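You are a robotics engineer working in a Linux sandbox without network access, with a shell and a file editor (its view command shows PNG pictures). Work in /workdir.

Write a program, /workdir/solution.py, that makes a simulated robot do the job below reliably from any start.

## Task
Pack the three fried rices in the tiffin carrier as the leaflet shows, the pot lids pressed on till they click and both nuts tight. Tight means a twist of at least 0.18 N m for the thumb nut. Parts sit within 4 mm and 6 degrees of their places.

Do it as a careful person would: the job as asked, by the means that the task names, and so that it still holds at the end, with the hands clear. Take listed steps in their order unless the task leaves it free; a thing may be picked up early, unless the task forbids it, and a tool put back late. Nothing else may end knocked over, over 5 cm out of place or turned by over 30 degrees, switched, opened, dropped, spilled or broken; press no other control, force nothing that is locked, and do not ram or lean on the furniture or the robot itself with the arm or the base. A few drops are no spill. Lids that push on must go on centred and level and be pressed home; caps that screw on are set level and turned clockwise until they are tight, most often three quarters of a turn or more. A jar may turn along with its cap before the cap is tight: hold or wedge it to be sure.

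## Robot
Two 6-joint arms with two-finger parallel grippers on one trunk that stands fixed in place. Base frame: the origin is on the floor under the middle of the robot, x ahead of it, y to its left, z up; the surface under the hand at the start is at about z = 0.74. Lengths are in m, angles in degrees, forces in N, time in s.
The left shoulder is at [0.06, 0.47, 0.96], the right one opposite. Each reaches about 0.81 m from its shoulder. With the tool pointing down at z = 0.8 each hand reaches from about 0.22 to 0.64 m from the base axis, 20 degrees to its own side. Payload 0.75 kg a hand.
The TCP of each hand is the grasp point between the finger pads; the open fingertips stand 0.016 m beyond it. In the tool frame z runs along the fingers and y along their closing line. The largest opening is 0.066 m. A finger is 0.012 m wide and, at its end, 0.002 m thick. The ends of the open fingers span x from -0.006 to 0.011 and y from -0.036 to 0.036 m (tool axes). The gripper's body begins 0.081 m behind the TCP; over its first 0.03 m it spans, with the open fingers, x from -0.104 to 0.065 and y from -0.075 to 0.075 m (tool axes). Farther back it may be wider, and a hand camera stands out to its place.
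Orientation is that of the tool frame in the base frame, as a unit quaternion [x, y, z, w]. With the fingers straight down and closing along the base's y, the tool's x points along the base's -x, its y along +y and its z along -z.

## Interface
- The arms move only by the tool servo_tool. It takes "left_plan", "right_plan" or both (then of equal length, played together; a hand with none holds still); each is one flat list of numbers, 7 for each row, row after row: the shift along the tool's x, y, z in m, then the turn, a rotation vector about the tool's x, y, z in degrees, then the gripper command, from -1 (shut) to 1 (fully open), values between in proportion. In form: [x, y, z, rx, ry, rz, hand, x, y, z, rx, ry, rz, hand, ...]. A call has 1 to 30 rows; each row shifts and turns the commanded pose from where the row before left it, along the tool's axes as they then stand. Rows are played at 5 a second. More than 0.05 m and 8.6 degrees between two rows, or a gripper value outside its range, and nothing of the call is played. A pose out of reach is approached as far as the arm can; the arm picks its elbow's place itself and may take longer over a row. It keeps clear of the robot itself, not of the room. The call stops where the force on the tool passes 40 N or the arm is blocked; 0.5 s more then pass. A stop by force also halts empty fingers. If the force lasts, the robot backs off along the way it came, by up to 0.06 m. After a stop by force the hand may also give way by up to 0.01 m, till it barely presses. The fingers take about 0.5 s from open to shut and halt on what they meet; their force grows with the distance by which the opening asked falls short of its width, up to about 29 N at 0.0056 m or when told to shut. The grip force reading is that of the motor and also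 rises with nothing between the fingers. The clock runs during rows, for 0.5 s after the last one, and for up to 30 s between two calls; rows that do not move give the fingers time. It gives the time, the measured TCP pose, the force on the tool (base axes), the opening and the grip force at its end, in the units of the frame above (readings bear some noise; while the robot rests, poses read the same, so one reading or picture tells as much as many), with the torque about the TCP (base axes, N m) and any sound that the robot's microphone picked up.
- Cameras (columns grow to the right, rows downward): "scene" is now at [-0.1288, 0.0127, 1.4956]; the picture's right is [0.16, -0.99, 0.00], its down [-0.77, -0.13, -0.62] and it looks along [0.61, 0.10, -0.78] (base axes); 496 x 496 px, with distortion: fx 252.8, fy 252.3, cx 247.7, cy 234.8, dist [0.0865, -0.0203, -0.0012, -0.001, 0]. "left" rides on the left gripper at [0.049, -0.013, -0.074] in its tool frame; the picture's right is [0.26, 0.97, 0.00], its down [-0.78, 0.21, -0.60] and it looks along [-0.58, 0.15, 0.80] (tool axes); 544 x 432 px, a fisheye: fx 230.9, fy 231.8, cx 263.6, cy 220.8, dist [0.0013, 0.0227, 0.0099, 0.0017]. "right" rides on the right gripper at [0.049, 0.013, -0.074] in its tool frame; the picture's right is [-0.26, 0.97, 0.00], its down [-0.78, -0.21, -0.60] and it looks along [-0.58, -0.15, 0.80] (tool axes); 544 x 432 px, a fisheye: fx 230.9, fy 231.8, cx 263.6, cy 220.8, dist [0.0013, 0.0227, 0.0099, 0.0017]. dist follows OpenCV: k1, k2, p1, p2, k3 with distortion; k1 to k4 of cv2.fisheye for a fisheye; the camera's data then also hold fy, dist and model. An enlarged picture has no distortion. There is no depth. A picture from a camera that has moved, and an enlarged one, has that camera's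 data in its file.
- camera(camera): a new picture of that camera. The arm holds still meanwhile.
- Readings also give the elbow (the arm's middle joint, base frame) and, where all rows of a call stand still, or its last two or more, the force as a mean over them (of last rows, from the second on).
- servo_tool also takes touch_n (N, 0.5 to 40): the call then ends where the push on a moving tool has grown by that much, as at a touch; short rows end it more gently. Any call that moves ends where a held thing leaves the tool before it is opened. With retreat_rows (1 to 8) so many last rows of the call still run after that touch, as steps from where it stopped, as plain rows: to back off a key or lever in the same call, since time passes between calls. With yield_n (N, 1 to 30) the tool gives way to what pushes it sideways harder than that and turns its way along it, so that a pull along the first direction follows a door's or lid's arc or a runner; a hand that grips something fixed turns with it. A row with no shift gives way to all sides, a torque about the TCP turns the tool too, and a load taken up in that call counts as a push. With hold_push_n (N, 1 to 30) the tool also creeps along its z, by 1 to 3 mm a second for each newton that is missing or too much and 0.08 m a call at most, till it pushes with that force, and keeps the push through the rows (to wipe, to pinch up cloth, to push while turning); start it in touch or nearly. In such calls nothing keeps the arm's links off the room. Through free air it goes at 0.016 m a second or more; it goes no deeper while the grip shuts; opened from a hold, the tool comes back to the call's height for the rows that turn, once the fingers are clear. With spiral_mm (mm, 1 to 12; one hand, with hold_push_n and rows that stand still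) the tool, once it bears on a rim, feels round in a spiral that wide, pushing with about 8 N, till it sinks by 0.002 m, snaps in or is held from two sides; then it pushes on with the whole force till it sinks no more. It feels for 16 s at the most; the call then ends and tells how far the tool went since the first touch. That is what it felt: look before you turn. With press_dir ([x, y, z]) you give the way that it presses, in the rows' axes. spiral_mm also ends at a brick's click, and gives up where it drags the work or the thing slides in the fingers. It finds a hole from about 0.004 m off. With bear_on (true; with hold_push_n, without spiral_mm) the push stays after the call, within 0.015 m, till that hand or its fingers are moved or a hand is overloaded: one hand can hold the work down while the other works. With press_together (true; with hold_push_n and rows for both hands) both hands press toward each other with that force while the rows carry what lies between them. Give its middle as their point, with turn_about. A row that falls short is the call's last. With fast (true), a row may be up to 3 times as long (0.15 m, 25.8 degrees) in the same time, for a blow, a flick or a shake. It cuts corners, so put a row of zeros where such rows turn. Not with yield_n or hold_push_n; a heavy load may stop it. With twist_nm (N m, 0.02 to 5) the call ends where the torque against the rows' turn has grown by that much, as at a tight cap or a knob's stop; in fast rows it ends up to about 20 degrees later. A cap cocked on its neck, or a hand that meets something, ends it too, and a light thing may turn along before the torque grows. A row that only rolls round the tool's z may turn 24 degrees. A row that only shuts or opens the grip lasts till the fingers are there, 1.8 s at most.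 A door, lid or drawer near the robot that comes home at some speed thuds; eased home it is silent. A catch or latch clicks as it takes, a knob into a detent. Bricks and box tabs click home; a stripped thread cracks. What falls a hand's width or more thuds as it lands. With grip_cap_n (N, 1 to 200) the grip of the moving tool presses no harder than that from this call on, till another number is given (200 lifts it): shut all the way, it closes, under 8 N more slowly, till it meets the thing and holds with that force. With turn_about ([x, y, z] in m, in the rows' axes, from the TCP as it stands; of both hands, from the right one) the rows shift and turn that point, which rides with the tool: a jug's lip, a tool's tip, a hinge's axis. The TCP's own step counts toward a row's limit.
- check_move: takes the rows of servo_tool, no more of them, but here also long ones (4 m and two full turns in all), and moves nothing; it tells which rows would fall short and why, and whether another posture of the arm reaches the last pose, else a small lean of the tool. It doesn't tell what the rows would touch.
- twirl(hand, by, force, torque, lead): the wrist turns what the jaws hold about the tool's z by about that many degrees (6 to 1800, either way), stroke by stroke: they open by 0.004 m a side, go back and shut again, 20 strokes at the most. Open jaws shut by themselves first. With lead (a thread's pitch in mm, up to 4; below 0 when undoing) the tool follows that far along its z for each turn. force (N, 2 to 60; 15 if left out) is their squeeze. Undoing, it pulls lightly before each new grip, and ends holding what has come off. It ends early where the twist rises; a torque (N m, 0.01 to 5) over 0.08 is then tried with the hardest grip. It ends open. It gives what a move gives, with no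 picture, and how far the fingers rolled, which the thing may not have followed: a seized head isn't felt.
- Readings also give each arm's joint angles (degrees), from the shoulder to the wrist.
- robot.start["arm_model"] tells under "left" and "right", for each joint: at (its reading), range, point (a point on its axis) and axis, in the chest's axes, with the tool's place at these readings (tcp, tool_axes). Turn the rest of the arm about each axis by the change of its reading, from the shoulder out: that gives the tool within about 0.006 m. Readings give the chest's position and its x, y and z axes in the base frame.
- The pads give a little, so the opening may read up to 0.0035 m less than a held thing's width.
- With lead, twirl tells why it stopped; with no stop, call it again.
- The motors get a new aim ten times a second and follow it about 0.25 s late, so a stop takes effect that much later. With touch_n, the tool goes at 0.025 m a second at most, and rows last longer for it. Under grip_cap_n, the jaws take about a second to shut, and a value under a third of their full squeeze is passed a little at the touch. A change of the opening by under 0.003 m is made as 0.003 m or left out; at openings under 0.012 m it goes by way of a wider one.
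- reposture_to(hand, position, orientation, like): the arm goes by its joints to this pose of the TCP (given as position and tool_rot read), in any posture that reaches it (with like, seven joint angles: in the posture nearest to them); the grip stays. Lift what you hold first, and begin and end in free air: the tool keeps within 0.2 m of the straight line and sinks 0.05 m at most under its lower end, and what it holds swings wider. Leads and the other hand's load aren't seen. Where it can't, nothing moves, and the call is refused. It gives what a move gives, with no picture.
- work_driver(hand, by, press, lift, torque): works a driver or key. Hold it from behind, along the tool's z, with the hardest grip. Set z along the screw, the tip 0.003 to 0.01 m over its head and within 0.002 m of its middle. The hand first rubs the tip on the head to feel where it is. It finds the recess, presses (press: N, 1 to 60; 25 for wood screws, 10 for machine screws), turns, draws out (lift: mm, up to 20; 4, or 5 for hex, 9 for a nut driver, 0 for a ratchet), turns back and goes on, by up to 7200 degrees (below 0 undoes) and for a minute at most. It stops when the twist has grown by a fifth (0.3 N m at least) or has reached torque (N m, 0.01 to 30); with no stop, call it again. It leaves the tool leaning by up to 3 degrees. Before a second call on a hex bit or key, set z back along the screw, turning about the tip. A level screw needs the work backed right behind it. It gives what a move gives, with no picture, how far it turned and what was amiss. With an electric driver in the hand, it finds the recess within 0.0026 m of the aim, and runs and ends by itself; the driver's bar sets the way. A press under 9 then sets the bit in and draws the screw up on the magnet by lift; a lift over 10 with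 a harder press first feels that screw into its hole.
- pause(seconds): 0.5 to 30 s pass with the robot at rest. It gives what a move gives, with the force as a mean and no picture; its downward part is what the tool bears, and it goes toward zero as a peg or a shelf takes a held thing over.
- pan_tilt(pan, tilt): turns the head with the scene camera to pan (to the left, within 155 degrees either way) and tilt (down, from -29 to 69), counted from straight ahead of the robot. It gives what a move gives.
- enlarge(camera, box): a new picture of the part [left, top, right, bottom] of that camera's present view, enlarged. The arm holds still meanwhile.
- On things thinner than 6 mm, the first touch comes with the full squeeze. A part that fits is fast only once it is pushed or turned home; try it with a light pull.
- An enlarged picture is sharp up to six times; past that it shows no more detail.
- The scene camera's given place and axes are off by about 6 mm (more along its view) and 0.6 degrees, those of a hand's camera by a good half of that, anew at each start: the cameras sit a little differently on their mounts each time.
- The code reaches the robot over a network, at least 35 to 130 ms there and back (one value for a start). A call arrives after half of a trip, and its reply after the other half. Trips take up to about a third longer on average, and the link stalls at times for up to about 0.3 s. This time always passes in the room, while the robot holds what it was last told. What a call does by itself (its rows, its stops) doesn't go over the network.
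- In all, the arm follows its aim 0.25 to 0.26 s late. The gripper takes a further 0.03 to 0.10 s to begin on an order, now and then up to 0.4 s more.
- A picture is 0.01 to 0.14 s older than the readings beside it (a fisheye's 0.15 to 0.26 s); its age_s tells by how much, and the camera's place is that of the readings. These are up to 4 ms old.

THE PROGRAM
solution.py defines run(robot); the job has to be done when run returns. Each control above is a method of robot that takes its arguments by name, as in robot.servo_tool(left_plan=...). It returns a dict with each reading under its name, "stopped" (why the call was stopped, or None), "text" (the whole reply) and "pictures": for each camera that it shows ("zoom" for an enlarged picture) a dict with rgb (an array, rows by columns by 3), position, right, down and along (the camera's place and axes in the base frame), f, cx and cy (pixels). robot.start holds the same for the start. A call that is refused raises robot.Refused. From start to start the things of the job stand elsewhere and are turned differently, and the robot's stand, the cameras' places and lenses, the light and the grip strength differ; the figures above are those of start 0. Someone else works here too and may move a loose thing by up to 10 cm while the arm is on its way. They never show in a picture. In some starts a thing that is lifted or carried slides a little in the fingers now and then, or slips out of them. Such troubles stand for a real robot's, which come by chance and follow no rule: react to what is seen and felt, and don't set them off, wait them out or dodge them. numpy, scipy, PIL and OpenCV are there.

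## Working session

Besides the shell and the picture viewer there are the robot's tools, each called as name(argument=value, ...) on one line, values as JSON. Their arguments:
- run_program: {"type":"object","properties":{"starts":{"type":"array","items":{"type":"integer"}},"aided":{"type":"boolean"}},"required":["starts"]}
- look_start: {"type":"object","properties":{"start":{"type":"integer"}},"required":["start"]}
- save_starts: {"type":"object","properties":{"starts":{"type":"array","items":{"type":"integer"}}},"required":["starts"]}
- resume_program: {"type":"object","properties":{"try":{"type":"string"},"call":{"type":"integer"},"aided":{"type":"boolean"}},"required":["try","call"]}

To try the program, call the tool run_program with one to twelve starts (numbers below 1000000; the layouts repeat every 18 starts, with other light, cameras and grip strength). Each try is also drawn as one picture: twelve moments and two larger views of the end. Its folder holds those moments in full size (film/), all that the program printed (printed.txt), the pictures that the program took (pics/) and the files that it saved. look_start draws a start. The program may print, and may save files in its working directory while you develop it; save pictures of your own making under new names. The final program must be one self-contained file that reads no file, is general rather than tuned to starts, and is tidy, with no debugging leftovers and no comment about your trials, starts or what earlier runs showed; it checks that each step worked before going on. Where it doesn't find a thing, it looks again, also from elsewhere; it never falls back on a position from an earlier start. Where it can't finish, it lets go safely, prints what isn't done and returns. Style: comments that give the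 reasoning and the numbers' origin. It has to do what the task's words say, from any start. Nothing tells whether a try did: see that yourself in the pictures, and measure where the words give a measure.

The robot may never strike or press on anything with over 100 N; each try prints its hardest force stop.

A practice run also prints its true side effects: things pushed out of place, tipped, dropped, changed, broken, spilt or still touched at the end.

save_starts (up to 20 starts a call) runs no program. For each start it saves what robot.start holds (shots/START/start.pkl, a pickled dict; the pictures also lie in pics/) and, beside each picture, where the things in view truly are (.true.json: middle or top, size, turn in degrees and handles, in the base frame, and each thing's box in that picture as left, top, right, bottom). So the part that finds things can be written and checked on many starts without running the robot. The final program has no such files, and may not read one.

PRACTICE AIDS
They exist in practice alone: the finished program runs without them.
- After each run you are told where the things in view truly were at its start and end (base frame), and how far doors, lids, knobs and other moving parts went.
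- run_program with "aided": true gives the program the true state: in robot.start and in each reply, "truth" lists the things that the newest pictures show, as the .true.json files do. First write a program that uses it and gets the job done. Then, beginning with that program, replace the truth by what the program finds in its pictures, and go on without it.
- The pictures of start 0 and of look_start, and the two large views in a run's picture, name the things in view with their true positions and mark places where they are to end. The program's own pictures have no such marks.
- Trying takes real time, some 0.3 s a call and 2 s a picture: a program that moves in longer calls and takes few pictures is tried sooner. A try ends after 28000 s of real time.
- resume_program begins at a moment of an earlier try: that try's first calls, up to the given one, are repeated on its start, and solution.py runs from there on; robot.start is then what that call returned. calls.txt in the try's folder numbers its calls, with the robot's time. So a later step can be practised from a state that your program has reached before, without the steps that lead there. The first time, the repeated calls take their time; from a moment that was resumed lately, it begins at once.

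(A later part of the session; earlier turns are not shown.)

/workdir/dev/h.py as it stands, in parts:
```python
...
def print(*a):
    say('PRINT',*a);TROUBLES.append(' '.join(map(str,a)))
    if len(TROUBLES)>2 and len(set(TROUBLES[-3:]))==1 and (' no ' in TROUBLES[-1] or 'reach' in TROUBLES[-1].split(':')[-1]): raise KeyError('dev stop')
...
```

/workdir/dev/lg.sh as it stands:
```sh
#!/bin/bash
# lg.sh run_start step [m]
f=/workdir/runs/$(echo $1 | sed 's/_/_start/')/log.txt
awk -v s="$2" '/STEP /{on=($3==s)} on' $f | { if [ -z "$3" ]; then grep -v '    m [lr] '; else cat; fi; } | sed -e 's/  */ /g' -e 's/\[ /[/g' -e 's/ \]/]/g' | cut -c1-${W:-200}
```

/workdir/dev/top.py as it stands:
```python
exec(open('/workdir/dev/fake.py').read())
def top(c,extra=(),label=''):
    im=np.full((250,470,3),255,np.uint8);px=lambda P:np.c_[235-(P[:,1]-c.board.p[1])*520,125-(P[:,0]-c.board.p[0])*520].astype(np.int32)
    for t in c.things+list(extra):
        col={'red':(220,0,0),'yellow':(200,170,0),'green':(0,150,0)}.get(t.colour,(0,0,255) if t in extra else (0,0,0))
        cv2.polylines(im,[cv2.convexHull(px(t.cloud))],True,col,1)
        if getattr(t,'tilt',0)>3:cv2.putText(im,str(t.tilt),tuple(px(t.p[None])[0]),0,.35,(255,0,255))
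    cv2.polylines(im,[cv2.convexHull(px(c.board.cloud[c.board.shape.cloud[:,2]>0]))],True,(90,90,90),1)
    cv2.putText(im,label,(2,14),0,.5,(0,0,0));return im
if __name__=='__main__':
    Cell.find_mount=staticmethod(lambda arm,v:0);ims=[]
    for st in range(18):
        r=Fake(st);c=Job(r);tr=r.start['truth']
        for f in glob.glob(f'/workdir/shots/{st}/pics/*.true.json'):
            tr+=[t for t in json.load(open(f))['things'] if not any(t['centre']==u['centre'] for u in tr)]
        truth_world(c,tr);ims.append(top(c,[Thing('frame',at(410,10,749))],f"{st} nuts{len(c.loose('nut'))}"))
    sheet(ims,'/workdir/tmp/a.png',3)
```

```bash
cd /workdir && cat dev/h.py; cat dev/t10.py; W=170 dev/lg.sh 018_78 1 | head -60; W=170 dev/lg.sh 018_78 12 | head -80
```

```text
# ======== dev harness
import pickle,time,traceback,base64,os,sys
from PIL import Image
np.set_printoptions(precision=1,suppress=True,linewidth=170)
KIND={'tier':'tier','pot':'pot','pot lid':'cap','carrier lid':'lid','carrier handle':'handle','thumb nut':'nut','chopstick':'stick','paddle':'paddle'}
def truth_world(c,truth):
    th=[]
    for t in truth:
        k=KIND.get(t['name']) or KIND.get(t['name'].split()[-1])
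        if k:
            T=pose([*t['centre'][:2],.749 if t['tilt']<3 else t['foot_top_z'][0]],rot_z(rad(t['yaw']+90) if k in('tier','handle') else 0))
            th.append(Thing(k,T,colour=t['name'].split()[0] if k in('tier','pot') else None));th[-1].tilt=t['tilt'];th[-1].level=t['tilt']<3 and k not in CUTLERY
    lid=[t for t in th if t.kind=='lid'][0].p
    B=np.array([lid[0]+.1,lid[1]+.165,.749])
    for t in th:
        if t.tilt>3 and t.kind not in CUTLERY:
            d=t.p-B;out=unit([np.sign(d[0]),0,0] if abs(d[0])-.17>abs(d[1])-.41 else [0,np.sign(d[1]),0]);z=t.p[2];m=t.middle
            t.T=pose(t.p,rot(cross(UP,out)*rad(t.tilt))@t.T[:3,:3]);t.T[:2,3]+=(m-t.middle)[:2];t.T[2,3]+=z-t.cloud[:,2].min()
    c.things=th+[Thing('board',pose(B)),Thing('frame',pose(B+[.04,0,0]))];c.carrier=[c.things[-1]];c.set_board(c.things[-2]);c.missing=[]
LOG=[];NPIC=[0];T0=time.time();OUT=open('log.txt','w',buffering=1);ROBOT=[None];NOW=[0]
_print=print
def say(*a): _print(f'[{NOW[0]:.0f}]',*a,file=OUT)
LUT=(255*(np.arange(256)/255)**.75).astype(np.uint8)
def overlay(fit,name):
    ims=[]
    for v,o,uv,n,J in fit.linearise():
        im=cv2.resize(LUT[v.rgb],None,fx=1.3,fy=1.3,interpolation=cv2.INTER_CUBIC)
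        for u in ((uv+.5)*1.3).astype(int):
            if 0<=u[1]<im.shape[0] and 0<=u[0]<im.shape[1]: im[u[1],u[0]]=(0,255,255)
        ims.append(im)
    if ims:
        h=max(i.shape[0] for i in ims);Image.fromarray(np.hstack([np.pad(i,((0,h-i.shape[0]),(0,0),(0,0))) for i in ims])).save(name,quality=90)
def rel(A,B):
    D=inv(A)@B;return f"{D[:3,3]*1e3} {deg(rotvec(D[:3,:3]))}"
_look=Cell.look
def look(self,arm,*targets,**k):
    T1=arm.T;g1=arm.anchor;P=[t.T for t in targets];t0=time.process_time();fit=_look(self,arm,*targets,**k);NPIC[0]+=1
    overlay(fit,f'L{NPIC[0]:03d}.jpg');e=twist_to(T1,arm.T)
    s=f"L{NPIC[0]} {arm.name[0]} sc{fit.score:.2f} d{e[:3]*1e3}{deg(e[3:])}"
    for t,p in zip(targets,P): s+=f" | {t} {fit.support.get(t,0):.2f}/{fit.seen.get(t,0)} {(t.p-p[:3,3])*1e3} y{deg(wrap(yaw_of(t.T)-yaw_of(p))):.1f} t{deg(tilt_of(t.T)):.1f}"
    if arm.held: s+=f" | held {fit.support.get(arm.held,0):.2f}/{fit.seen.get(arm.held,0)} {rel(g1,arm.grip)}{'' if g1 is arm.anchor else ' SLID'} @{apply(inv(self.carrier[0].T),arm.held.p)*1e3} t{deg(tilt_of(arm.held.T)):.1f}"
    say(s)
    LOG.append(('look',arm.name,arm.q,arm.T,arm.held and arm.held.kind,arm.errors,arm.mount,arm.width,[(t.kind,t.colour,t.T,t is arm.held,fit.support.get(t),fit.seen.get(t)) for t in self.things],NPIC[0]))
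    return fit
Cell.look=look
_drive=Arm.drive
def drive(self,qs,free=True,**k):
    r=_drive(self,qs,free,**k);e=twist_to(self.true_pose(qs[-1]),self.T)
    say(f"   m {self.name[0]} n{len(qs)} e{e[:3]*1e3}{deg(e[3:])} F{np.array(self.reply[self.name+'_contact_force'])} w{self.width:.1f}",'' if free else 'touch',r or '')
    return r
Arm.drive=drive
_read=Arm.read
def read(self,reply):
    _read(self,reply);NOW[0]=reply['time']
    if reply.get('heard'): say('   SOUND',reply['heard'])
    if reply.get('stopped'): say('   STOPPED',reply['stopped'])
Arm.read=read
def traced(cls,*names):
    def wrapf(f,n):
        def g(self,*a,**k):
            say(n.upper(),*[x.name if isinstance(x,Arm) else (x[:3,3]*1e3 if isinstance(x,np.ndarray) and x.shape==(4,4) else x) for x in a if not callable(x) and not isinstance(x,(list,Plan))])
            if n=='grab': say('   q',deg(a[0].ik(a[1].T@a[2])).round(),'lean',deg(tilt_of(-a[2])).round())
            return f(self,*a,**k)
        return g
    for n in names: setattr(cls,n,wrapf(getattr(cls,n),n))
traced(Job,'grab','set_aside','drag','fetch','insert','lower','let_go','check_seated','put_down','watch','start_nut','screw_down')
_gauge=Job.gauge
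def gauge(self,arm,helper,seat):
    r=_gauge(self,arm,helper,seat);say('   gauge',r,f't{deg(tilt_of(arm.held.T)):.1f}');return r
Job.gauge=gauge
traced(Job,'visit','free_hands','put_back','lose','turn_up')
def scene_zoom(c,centre,r,name):
    v=View(c.robot.camera(camera='scene')['pictures']['scene']);z=c.close_up('scene',v,np.array(centre),r)
    if z is not None: Image.fromarray((255*(z.rgb/255.)**.7).astype(np.uint8)).save(name)
STOP=99;NSTEP=[0];NPANO=[0];TROUBLES=[]
def print(*a):
    say('PRINT',*a);TROUBLES.append(' '.join(map(str,a)))
    if len(TROUBLES)>2 and len(set(TROUBLES[-3:]))==1 and (' no ' in TROUBLES[-1] or 'reach' in TROUBLES[-1].split(':')[-1]): raise KeyError('dev stop')
_pano=Survey.panorama
def panorama(self,*a):
    v=_pano(self,*a);NPANO[0]+=1;self.last_pano=v
    pickle.dump(dict(rgb=v.rgb.round().astype(np.uint8),f=v.f[0],cx=v.centre[0]+PIXEL_ORIGIN,cy=v.centre[1]+PIXEL_ORIGIN,**dict(zip(("right","down","along","position"),v.T[:3].T)),
        things=[(t.kind,t.colour,t.T,t.level,t in self.carrier) for t in self.things]),open(f'pano{NPANO[0]}.pkl','wb'))
    return v
Survey.panorama=panorama
_find=Finder.find
def find(self,thing,others,rests):
    r=_find(self,thing,others,rests)
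    if r>0: say(f'   find {thing} {r:.2f} {thing.p*1e3} y{deg(yaw_of(thing.T)):.0f} t{deg(tilt_of(thing.T)):.0f}')
    return r
Finder.find=find
_survey=Survey.survey
def survey(self,*a):
    say('SURVEY',*a);t0=time.process_time()
    try: _survey(self,*a)
    finally:
        say(f'   cpu {time.process_time()-t0:.0f} missing',self.missing)
        if self.things and self.last_pano: f=Fit([self.last_pano],self.things,[]);f.pick(4);overlay(f,f'P{NPANO[0]}.jpg');self.last_pano=None
Survey.survey=survey
_attempt=Job.attempt
def attempt(self,name,step):
    if NSTEP[0]>STOP: return True
    pickle.dump(LOG,open('log.pkl','wb'));say('STEP',NSTEP[0],name);NSTEP[0]+=1;ROBOT[0]=self
    return _attempt(self,name,step)
Job.attempt=attempt
_tighten=Job.tighten
def tighten(arm):
    tw=[];_roll=arm.roll
    def roll(*a,**k):
        r=_roll(*a,**k);tw.append(round(arm.twist,2));return r
    arm.roll=roll;r=_tighten(arm);del arm.roll;say('TIGHTEN',r,tw);return r
Job.tighten=staticmethod(tighten)
_run=run
def run(robot):
    try: _run(robot);scene_zoom(ROBOT[0],ROBOT[0].frame.p+.1*UP,.17,'end.jpg')
    except Exception: say(traceback.format_exc()[-1500:]);_print(traceback.format_exc()[-150:])
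    pickle.dump(LOG,open('log.pkl','wb'));_print(len(TROUBLES)-1,'troubles;',TROUBLES[-1][:40] if TROUBLES else '','; real',round(time.time()-T0),'cpu',round(time.process_time()),'MB',__import__('resource').getrusage(0).ru_maxrss//1024)
"""plan offline from the map of a run: t10.py run look"""
src=open('/workdir/dev/t5.py').read();exec(src[:src.index('for st in [int')]);_t=open('/workdir/dev/top.py').read();exec(_t[_t.index('def top'):_t.index('if __name__')])
OUTP=[]
def world_from(run,n=None):
    L={l[-1]:l for l in pickle.load(open(f'/workdir/runs/{run.replace("_","_start")}/log.pkl','rb')) if l[0]=='look'};l=L[n or max(L)]
    c=Job(Fake(0))
    for a in c.arms:c.park(a)
    c.things=[Thing(k,T,colour=col) for k,col,T,*_ in l[8]];c.missing=[]
    c.set_board([t for t in c.things if t.kind=='board'][0]);c.carrier=[t for t in c.things if t.kind=='frame']
    c.carrier+=[t for t in c.things if t.kind!='frame' and norm(t.p[:2]-c.frame.p[:2])<.09 and t.p[2]>.7515]
    for t in c.things: t.level=tilt_of(t.T)<rad(3)
    return c
_fs=Handling.find_spot
def fs(s,t,*a,**k):
    t0=time.time();r=_fs(s,t,*a,**k);print(t,t.p[:2]*1e3,r and (r[0].arm.name,round(r[0].cost,1),r[1][:2,3]*1e3),f'{time.time()-t0:.0f}s',end='; ',flush=True);return r
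Handling.find_spot=fs
_pc=Job.plan_clearing
def pc(s,g,*a):
    print('\n',g[:2,3]*1e3,*a,end=': ');return _pc(s,g,*a)
Job.plan_clearing=pc
if __name__=='__main__':
    c=world_from(sys.argv[1]);cv2.imwrite('/workdir/tmp/a.png',cv2.resize(top(c)[...,::-1],None,fx=1.5,fy=1.5));c.bring_frame_near()
[67] STEP 1 bringing the frame within reach
[67] SET_ASIDE cap [326.5 127.5 749.]
[67] GRAB left cap [0.3 -0.6 19.1] [0. 0. 1.]
[67] q [-55. 51. 66. -1. 53. 5.] lean 10.0
[92] L5 l sc0.68 d[-3.4 1.9 -6.9][0.1 0.5 -0.1] | cap 0.86/102 [-0.8 1.7 0.6] y-0.0 t0.0
[97] L6 l sc0.69 d[0. 0.5 0.3][0.1 0. -0.] | cap 0.89/99 [-0.1 0.1 0.3] y-0.0 t0.0
[104] L7 l sc0.70 d[0.4 -0.5 0.4][-0. 0. 0.] | held 0.81/91 [-0.4 0.6 0.5] [0.7 0.7 0.] @[-103.1 -34. 28.4] t1.4
[104] PUT_DOWN left [326.5 127.5 749.]
[108] L8 l sc0.72 d[0.4 -2.2 -0.9][-0. -0.2 0.] | held 0.83/90 [-0.5 0.8 0.5] [0.8 0.4 -0.1] @[-159.4 88.2 25.3] t0.5
[112] LET_GO left
[114] L9 l sc0.73 d[0.6 -0.1 -0.][-0.1 -0.3 -0.] | cap 0.86/93 [0.9 -0.8 0.5] y0.0 t0.0
[114] DRAG [400. 20. 749.]
[114] GRAB left frame [-56.3 -15.8 21.6]
[114] q [-49. 53. 61. -5. 57. 28.] lean 10.0
[120] L10 l sc0.68 d[1.4 1.6 0.4][-0.2 0.5 -0.3] | frame 0.68/447 [1.1 1.8 0.2] y-0.4 t0.0
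[120] L11 l sc0.68 d[-0.2 0.1 0.2][0.1 0. 0.] | frame 0.67/446 [-0.1 0.1 0.2] y0.0 t0.0
[130] L12 l sc0.70 d[-2.6 -1.9 -0.5][0.2 -0.4 0.1] | frame 0.67/331 [-2.6 -1.5 0.2] y0.7 t0.0
[133] L13 l sc0.69 d[0.3 -0.8 0.2][-0.1 -0. 0.2] | frame 0.66/329 [0.6 -1.8 0.] y-0.9 t0.0
[136] L14 l sc0.70 d[-0.3 -0.2 -0.3][0. 0.1 0.1] | frame 0.69/476 [-0.5 -0.5 0.1] y-0.2 t0.0
[639] STEP 12 the handle
[639] FETCH handle [0. 0. 171.] 0.031
[639] GRAB right handle [0. 2.2 46.8] [0. 0. 1.]
[639] q [43. 47. 70. -18. 49. 52.] lean 20.0
[644] L89 r sc0.82 d[-0.9 -0.4 0.3][-0.4 0.1 -0.1] | handle 0.83/111 [-0.9 0.6 1.3] y-0.2 t0.1
[646] L90 r sc0.83 d[0.8 0.3 0.1][0.1 0. 0.1] | handle 0.83/123 [0.3 0.1 0.2] y0.1 t0.2
[652] STOPPED stopped in row 6 (right hand): the held thing left the tool; the commanded pose is now the measured one
[652] PRINT the handle: the right arm: stopped in row 6 (right hand): the held thing left the tool; the commanded pose is now the measured one
[652] FREE_HANDS
[653] LOSE handle
[655] SURVEY None
[661] find handle 0.22 [402.2 25.6 952.6] y-1 t14
[661] find handle 0.95 [708.7 -246.3 740.] y73 t0
[661] cpu 6 missing []
[661] FETCH handle [0. 0. 171.] 0.031
[661] PRINT the handle: no way to bring the handle to its place
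[661] FREE_HANDS
[661] SURVEY None
[661] cpu 2 missing []
[661] FETCH handle [0. 0. 171.] 0.031
[661] PRINT the handle: no way to bring the handle to its place
[661] FREE_HANDS
[661] SURVEY None
[661] cpu 2 missing []
[661] FETCH handle [0. 0. 171.] 0.031
[661] PRINT the handle: no way to bring the handle to its place
[661] n.py", line 2359, in attempt
 step()
 ~~~~^^
 File "solution.py", line 2119, in pack_handle
 self.pack(self.part("handle"), 171, [17], [(0, k * ROD, 0) for k in BOTH])
 ~~~~~~~~~^^^^^^^^^^^^^^^^^^^^^^^^^^^^^^^^^^^^^^^^^^^^^^^^^^^^^^^^^^^^^^^^^
 File "solution.py", line 2100, in pack
 arm = self.fetch(thing, seat, approach)
 File "solution.py", line 2461, in g
 return f(self,*a,**k)
 File "solution.py", line 2008, in fetch
 raise Trouble(f"no way to bring the {thing} to its place")
<run_path>.Trouble: no way to bring the handle to its place

During handling of the above exception, another exception occurred:

Traceback (most recent call last):
 File "solution.py", line 2513, in run
 try: _run(robot);scene_zoom(ROBOT[0],ROBOT[0].frame.p+.1*UP,.17,'end.jpg')
 ~~~~^^^^^^^
 File "solution.py", line 2395, in run
 while steps and job.attempt(*steps[0]):
 ~~~~~~~~~~~^^^^^^^^^^^
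 File "solution.py", line 2502, in attempt
 return _attempt(self,name,step)
 File "solution.py", line 2362, in attempt
 print(f"{name}: {trouble}")
 ~~~~~^^^^^^^^^^^^^^^^^^^^^^
 File "solution.py", line 2476, in print
 if len(TROUBLES)>2 and len(set(TROUBLES[-3:]))==1 and (' no ' in TROUBLES[-1] or 'reach' in TROUBLES[-1].split(':')[-1]): raise KeyError('dev stop')
 ^^^^^^^^^^^^^^^^^^^^^^^^^^
KeyError: 'dev stop'
```

```bash
cd /workdir && W=200 dev/lg.sh 018_78 12 m | head -24; ls runs/018_start78 | head -20; ls runs/018_start78/film; cat runs/018_start78/calls.txt | tail -60 | cut -c1-220 | head -30
```

```text
[639] STEP 12 the handle
[639] FETCH handle [0. 0. 171.] 0.031
[639] GRAB right handle [0. 2.2 46.8] [0. 0. 1.]
[639] q [43. 47. 70. -18. 49. 52.] lean 20.0
[644] m r n16 e[0.4 3.6 5.3][0.8 0.1 0.2] F[4.4 3.4 -0.4] w35.7 
[644] L89 r sc0.82 d[-0.9 -0.4 0.3][-0.4 0.1 -0.1] | handle 0.83/111 [-0.9 0.6 1.3] y-0.2 t0.1
[646] m r n2 e[-0.9 -0.4 -0.3][0.2 0.1 -0.3] F[-4.3 -3.5 -1.8] w35.7 
[646] L90 r sc0.83 d[0.8 0.3 0.1][0.1 0. 0.1] | handle 0.83/123 [0.3 0.1 0.2] y0.1 t0.2
[649] m r n3 e[0.3 -1. 0.5][-0.2 0.1 -0.2] F[3.5 2.3 -0.3] w35.7 
[652] STOPPED stopped in row 6 (right hand): the held thing left the tool; the commanded pose is now the measured one
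[652] PRINT the handle: the right arm: stopped in row 6 (right hand): the held thing left the tool; the commanded pose is now the measured one
[652] FREE_HANDS
[653] LOSE handle
[655] m r n3 e[-1.9 -0.9 -5.4][-0.4 0.8 0.1] F[-2.7 -2.5 -2.4] w0.0 touch 
[655] SURVEY None
[661] m r n27 e[-1.5 -0.4 1.1][0.9 -0.8 0.1] F[-0.2 0.6 -1.2] w0.0 
[661] find handle 0.22 [402.2 25.6 952.6] y-1 t14
[661] find handle 0.95 [708.7 -246.3 740.] y73 t0
[661] cpu 6 missing []
[661] FETCH handle [0. 0. 171.] 0.031
[661] PRINT the handle: no way to bring the handle to its place
[661] FREE_HANDS
[661] SURVEY None
[661] cpu 2 missing []
L001.jpg
L002.jpg
L003.jpg
L004.jpg
L005.jpg
L006.jpg
L007.jpg
L008.jpg
L009.jpg
L010.jpg
L011.jpg
L012.jpg
L013.jpg
L014.jpg
L015.jpg
L016.jpg
L017.jpg
L018.jpg
L019.jpg
L020.jpg
00_0s.png
01_50s.png
02_90s.png
03_114s.png
04_144s.png
05_184s.png
06_230s.png
07_285s.png
08_352s.png
09_454s.png
10_568s.png
11_672s.png
303 599.0 s camera
304 600.9 s servo_tool
305 602.6 s servo_tool
306 604.1 s servo_tool
307 605.5 s servo_tool
308 607.2 s servo_tool
309 609.0 s servo_tool
310 609.1 s camera
311 615.5 s servo_tool
312 615.5 s camera
313 617.4 s servo_tool
314 617.5 s camera
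315 619.6 s servo_tool
316 620.8 s servo_tool
317 622.7 s servo_tool
318 622.8 s camera
319 627.8 s servo_tool
320 627.9 s camera
321 629.7 s servo_tool
322 631.1 s servo_tool
323 633.1 s servo_tool
324 633.1 s camera
325 635.2 s servo_tool
326 637.2 s servo_tool
327 639.2 s servo_tool
328 639.2 s camera
329 644.3 s servo_tool
330 644.3 s camera
331 646.3 s servo_tool
332 646.3 s camera
```

```bash
cd /workdir && tail -32 runs/018_start78/calls.txt | head -14; ls runs/018_start78 | grep -v '^L' ; python -c "
from PIL import Image
a=Image.open('runs/018_start78/L090.jpg');b=Image.open('runs/018_start78/film/11_672s.png');print(a.size,b.size)
w=Image.new('RGB',(a.width+b.width,max(a.height,b.height)));w.paste(a,(0,0));w.paste(b,(a.width,0));w.save('tmp/a.png')"; grep -h "left the tool" runs/01[5-8]*/log.txt | grep STOPPED | wc -l;  grep -H "left the tool" runs/01[3-8]*/log.txt | grep PRINT | cut -c1-150
```

```text
331 646.3 s servo_tool
332 646.3 s camera
333 648.6 s servo_tool
334 649.8 s servo_tool
335 651.9 s servo_tool
336 652.9 s servo_tool
337 654.6 s servo_tool
338 661.4 s servo_tool
339 661.5 s enlarge
340 661.6 s enlarge
341 661.7 s enlarge
342 661.8 s enlarge
343 661.9 s enlarge
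344 662.0 s enlarge
P1.jpg
P2.jpg
P3.jpg
P4.jpg
calls.txt
film
film.png
log.pkl
log.txt
pano1.pkl
pano2.pkl
pano3.pkl
pano4.pkl
pics
printed.txt
solution.py
(707, 562) (640, 400)
6
runs/013_start47/log.txt:[1770] PRINT the right nut: the right arm: stopped in row 4 (right hand): the held thing left the tool; the commanded pose is
runs/014_start37/log.txt:[792] PRINT the left nut: the left arm: stopped in row 7 (left hand): the held thing left the tool; the commanded pose is now
runs/014_start42/log.txt:[1679] PRINT the left nut: the right arm: stopped in row 6 (right hand): the held thing left the tool; the commanded pose is 
runs/014_start51/log.txt:[1570] PRINT the left nut: the left arm: stopped in row 4 (left hand): the held thing left the tool; the commanded pose is no
runs/017_start165/log.txt:[1199] PRINT the right nut: the right arm: stopped in row 7 (right hand): the held thing left the tool; the commanded pose i
runs/017_start56/log.txt:[234] PRINT the red tier: the left arm: stopped in row 6 (left hand): the held thing left the tool; the commanded pose is now
runs/017_start65/log.txt:[387] PRINT the yellow tier: the right arm: stopped in row 5 (right hand): the held thing left the tool; the commanded pose i
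runs/017_start65/log.txt:[831] PRINT the carrier lid: the right arm: stopped in row 5 (right hand): the held thing left the tool; the commanded pose i
runs/017_start65/log.txt:[2006] PRINT the paddle: the right arm: stopped in row 8 (right hand): the held thing left the tool; the commanded pose is no
runs/018_start78/log.txt:[652] PRINT the handle: the right arm: stopped in row 6 (right hand): the held thing left the tool; the commanded pose is now
```

View /workdir/tmp/a.png

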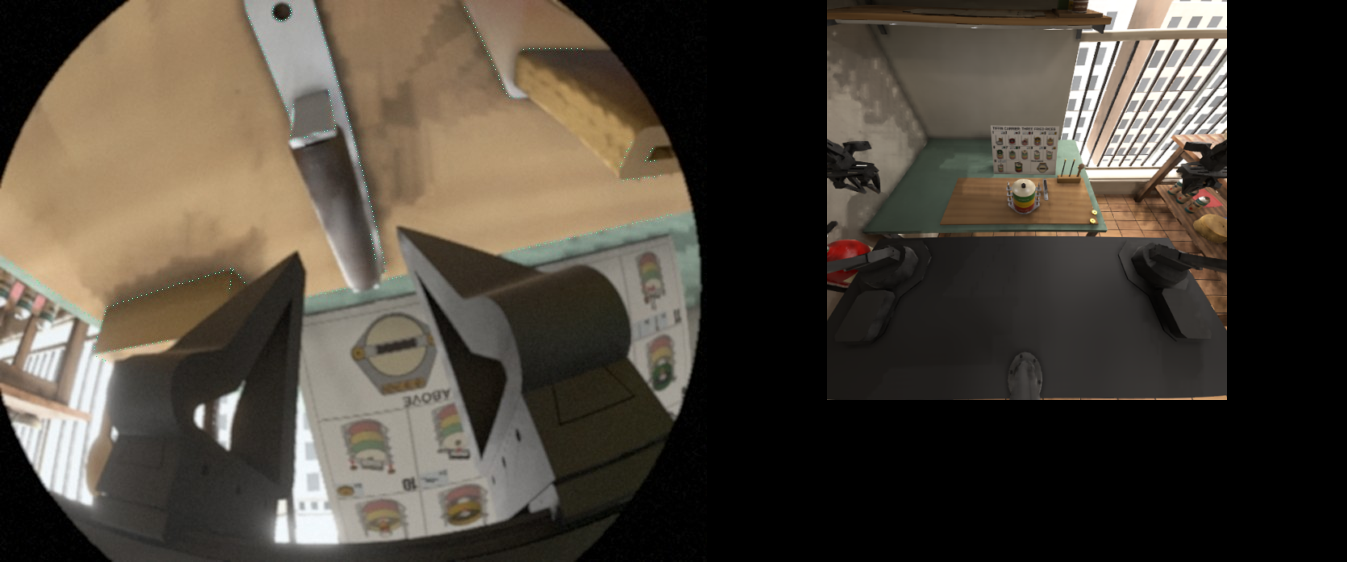

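```bash
cd /workdir && python -c "
from PIL import Image
a=Image.open('runs/018_start78/P2.jpg');print(a.size);a.save('tmp/a.png')"; cat src/40_finding.py
```

```text
(2322, 961)
# ---------------------------------------------------------------- finding things in a picture
BOARD_TOP = 0.749                   # the task's 0.74 and the board's 9 mm. The cameras are fitted to this level.
BOARD_HALF = np.array([170, 410]) * MM
SURE = 0.42                         # share of its edges that a thing must show. A wrong guess gets up to 0.35.
# Colours as log(red / green) and log(green / blue), less those of the board. Each runs between
# two ends, as the light changes; brass goes pale where it shines.
BRASS = [(-0.3, 0.02), (0.03, 0.75)]
TINTS = {"red": [(0.27, -0.1), (0.6, 0.03)], "yellow": [(0.02, 0.5), (0.06, 0.95)], "green": [(-0.48, 0.08), (-0.3, 0.35)],
         "cap": [(-0.25, -0.32), (-0.17, -0.2)], "lid": [(-0.23, -0.25), (-0.15, -0.12)], "nut": BRASS, "stick": BRASS}
# A ring (r, z) on each kind that shows its colour.
PAINT = {"tier": (60, 25), "pot": (18, 17), "cap": (12, 5), "lid": (40, 7), "nut": (8, 10), "stick": (1.5, 174)}
# The tilts (degrees) of a thing that hangs over the board's edge and bears on the table, 9 mm lower.
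OVERHANG = {"nut": 16, "cap": 23, "pot": 20, "tier": 9}
# The tilts at which a thing can lie anywhere: a nut on rim and collar, on its rim, or on its head.
LYING = {"nut": (48, 90, 180), "stick": (90,), "paddle": (90,)}
# Those at which a thing may come to rest after a fall.
LEANING = {"tier": (10, 20, 30), "lid": (10, 20, 30), "cap": (25, 45), "pot": (25, 90), "nut": (20,), "stick": (76, 104)}


def all_round(values, normals):
    """The mean of values over an outline's points, but poorer where one direction has no
    share in it. A straight edge thus does not pass for a small round thing seen edge-on."""
    weights = (normals @ np.transpose([heading(a)[:2] for a in rad([0, 45, 90, 135])])) ** 4 + 0.02
    return (values.mean(-1) + (values @ weights / weights.sum(0)).min(-1)) / 2


def in_sight(eye, points, things):
    """Which points no thing hides from eye."""
    free = np.ones(len(points), bool)
    for thing in things:
        back = inv(thing.T)
        free[free] = ~thing.shape.hides(apply(back, points[free]), apply(back, eye), -2 * MM)
    return free


def tint(view, points):
    logs = np.log(sample(view.smooth, view.project(points)[None])[0])
    return np.median(logs[:, :2] - logs[:, 1:], 0)


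class Finder:
    """Looks for things all over the board and the table round it, in one view."""

    def __init__(self, view, board_pose, wide=None):
        """The board's own tint is taken from the view, or from a wide one of the same camera."""
        self.view, self.board_pose, wide = view, board_pose, wide or view
        wood = apply(board_pose, [[x, y, 0] for x, y in product(*np.linspace(-0.9, 0.9, 25) * BOARD_HALF[:, None])])
        wood = wood[wide.shows(wide.project(wood))]
        self.wood = tint(wide, wood) if len(wood) else np.zeros(2)

    def likeness(self, thing):
        """How well the thing's colour fits, from 0.4 to 1."""
        if thing.kind not in PAINT:
            return 1.0
        r, z = PAINT[thing.kind]
        ring = np.array([r * heading(a) + z * UP for a in np.linspace(0, 2 * np.pi, 40)]) * MM
        shown = ~thing.shape.hides(ring, apply(inv(thing.T), self.view.T[:3, 3]), 0.3 * MM)
        seen = tint(self.view, apply(thing.T, ring[shown] if shown.any() else ring)) - self.wood
        off = norm(np.linspace(*TINTS[thing.colour or thing.kind], 9) - seen, axis=1).min()
        return np.clip(1.3 - 3 * off, 0.4, 1)

    def sweep(self, thing, R, z, places):
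        """Edge scores of a thing turned by R, with its origin at level z and its middle over each
        of places (board axes). Its outline is worked out once for each patch of 0.12 m."""
        view, scores = self.view, np.zeros(len(places))
        origins = apply(self.board_pose, np.c_[places - (R @ thing.shape.middle)[:2], np.full(len(places), z)])
        patches = np.floor(places / 0.12) @ [1, 100] + np.where(view.shows(view.project(origins)), 0, np.nan)
        for patch in np.unique(patches[np.isfinite(patches)]):
            here = origins[patches == patch]
            thing.T = pose(here.mean(0), self.board_pose[:3, :3] @ R)
            fit, pixel = Fit([view], [thing], []), norm(thing.p - view.T[:3, 3]) / view.f[0]
            fit.pick(max(3, thing.shape.radius / pixel / 5), margin=-200)
            for (_, _, P, _), (_, _, _, normals, _) in zip(fit.picked, fit.linearise()):
                uv = view.project(apply(thing.T, P) + (here - thing.p)[:, None]).round().astype(int)
                maps = view.edge_maps(int(np.clip(min(thing.shape.radius / 4.5, 6 * MM) / pixel, 3, 9)) | 1)
                found = maps[edge_way(normals), uv[..., 1].clip(0, view.height - 1), uv[..., 0].clip(0, view.width - 1)]
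                scores[patches == patch] = all_round(found * view.shows(uv) / 255, normals)
        return scores, origins

    def rests(self, thing, others, leaning=False):
        """The ways in which a thing can rest: its turn, its origin's level, and at which places.
        Those that are leaning, on a neighbour, are only tried for what has been dropped."""
        kind, step = thing.kind, np.clip(thing.shape.radius / 5, 3 * MM, 5 * MM)
        places = np.array(list(product(*(np.arange(-h - 0.06, h + 0.12, step) for h in BOARD_HALF))))
        places = places[in_sight(self.view.T[:3, 3], apply(self.board_pose, np.c_[places, np.full(len(places), 8 * MM)]), others)]
        beyond, size, table = (np.abs(places) - BOARD_HALF).max(1), thing.shape.high[0], -9 * MM

        def rest(R, floor, allowed):
            return R, floor - (thing.shape.cloud @ R[2]).min(), places[allowed]

        upright = [rot_z(a) for a in rad(np.arange(0, {"frame": 360, "handle": 180}.get(kind, 1), 12))]
        lying = [rot_z(a) @ rot_y(rad(tilt)) for tilt in (LEANING if leaning else LYING).get(kind, ())
                 for a in rad(np.arange(0, 360 if tilt < 180 else 1, 6 if kind in CUTLERY else 30))]
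        for R in upright * (kind not in CUTLERY and not leaning) + lying:
            yield rest(R, 0, beyond < 5 * MM)
            yield rest(R, table, beyond > (0.85 if R[2, 2] == 1 else 0.2) * size)
        for axis, sign in product((0, 1), BOTH) if kind in OVERHANG and not leaning else ():
            over, R = sign * places[:, axis] - BOARD_HALF[axis], rot(cross(UP, sign * np.eye(3)[axis]) * rad(OVERHANG[kind]))
            yield rest(R, table, (over > -6 * MM) & (over < size) & (beyond < size))

    @staticmethod
    def taken(thing, others):
        """Whether the place is that of a small thing that looks alike, or lies in a tier that stands on the board."""
        inside = (t.shape.distance(apply(inv(t.T), thing.cloud)) < -2 * MM for t in others if t.kind == "tier")
        return (any(t.kind in ("cap", "nut", "stick") and norm(t.middle - thing.middle) < 20 * MM for t in others)
                or thing.cloud[:, 2].min() < BOARD_TOP + MM and any(points.mean() > 0.15 for points in inside))

    def lift_out(self, thing):
        """One view cannot tell how far away a thing is. If it would stick in the board, it has to be nearer."""
        way = self.view.T[:3, 3] - thing.middle
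        for _ in range(12):
            points = apply(inv(self.board_pose), thing.cloud)
            if ((np.abs(points[:, :2]) < BOARD_HALF - 3 * MM).all(1) & (points[:, 2] < -0.5 * MM)).any():
                thing.T = shifted(thing.T, way / way[2] * MM)

    def settle(self, thing, others, shift, turn):
        """Fit a thing from where it is thought to be. Returns how sure that is, from 0 to 1."""
        for share in (1, 0.3):
            floor, tilt = thing.cloud[:, 2].min(), 0 if thing.level else turn / 2
            freedom = Freedom([thing], thing.middle, share * spread((shift, shift, 0), (tilt, tilt, turn)))
            fit = Fit([self.view], [thing], [freedom], others, gap=3).search(600).refine()
            thing.T = raised(thing.T, floor - thing.cloud[:, 2].min())
            self.lift_out(thing)
        return 0 if self.taken(thing, others) or fit.seen[thing] < 12 else all_round(fit.hit, fit.normals) * self.likeness(thing)

    def find(self, thing, others, rests):
        """Put the thing where it fits best among the others. Returns how sure that is."""
        guesses, results = [], [(0, thing.T)]
        for R, z, places in rests:
            scores, origins = self.sweep(thing, R, z, places)
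            for _ in range(min(6, len(scores))):
                k = scores.argmax()
                thing.T = pose(origins[k], self.board_pose[:3, :3] @ R)
                if not self.taken(thing, others):
                    guesses.append((scores[k] * self.likeness(thing), thing.T, (3, 8) if len(places) > 1 else (0.3, 0.5)))
                scores = np.where(norm(origins - origins[k], axis=1) < 0.015, -1, scores)
        for _, T, doubt in sorted(guesses, key=lambda g: -g[0]):
            if len(results) <= 12 and sum(norm(T[:3, 3] - U[:3, 3]) < 0.025 for _, U in results[1:]) < 6:
                thing.T, thing.level = T, tilt_of(T) < rad(1)
                results.append((self.settle(thing, others, *doubt) - 0.02 * (not thing.level), thing.T))
        sure, thing.T = max(results, key=lambda r: r[0])
        thing.level = tilt_of(thing.T) < rad(1)
        if thing.kind == "tier" and sure > 0:       # so far only its round body has counted
            body, turns = thing.T, []
            for yaw in rad(np.arange(0, 180, 5)):
                thing.T = body @ pose(R=rot_z(yaw))
                turns.append((Fit([self.view], [thing], [], others, gap=2).refine((1.5,)).near, thing.T))
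            thing.T = max(turns, key=lambda t: t[0])[1]
            sure = self.settle(thing, others, 1.5, 3)
        return sure

    def best(self, thing, others, groups):
        """Like find, with the best of some groups of rests."""
        sure, thing.T, thing.level = max(((self.find(thing, others, rests), thing.T, thing.level) for rests in groups), key=lambda f: f[0])
        return sure


def find_board(view):
    """The board's pose. The camera's height and tilt are corrected on its outline."""
    board, finder = Thing("board", pose()), Finder(view, pose([0.45, 0.05, BOARD_TOP]))
    places, guesses = np.array(list(product(np.arange(-0.15, 0.15, 0.005), repeat=2))), []
    for R in [rot_z(a) for a in rad(np.arange(-12, 12.1, 1))]:
        scores, origins = finder.sweep(board, R, 0, places)
        guesses.append((scores.max(), pose(origins[scores.argmax()], R)))
    board.T = max(guesses, key=lambda g: g[0])[1]
    freedoms = [Freedom([board], board.p, spread((8, 8, 0), (0, 0, 1))), Freedom([view], view.T[:3, 3], spread(5, 0.4))]
    return board if Fit([view], [board], freedoms).search().refine().score > SURE else None
```

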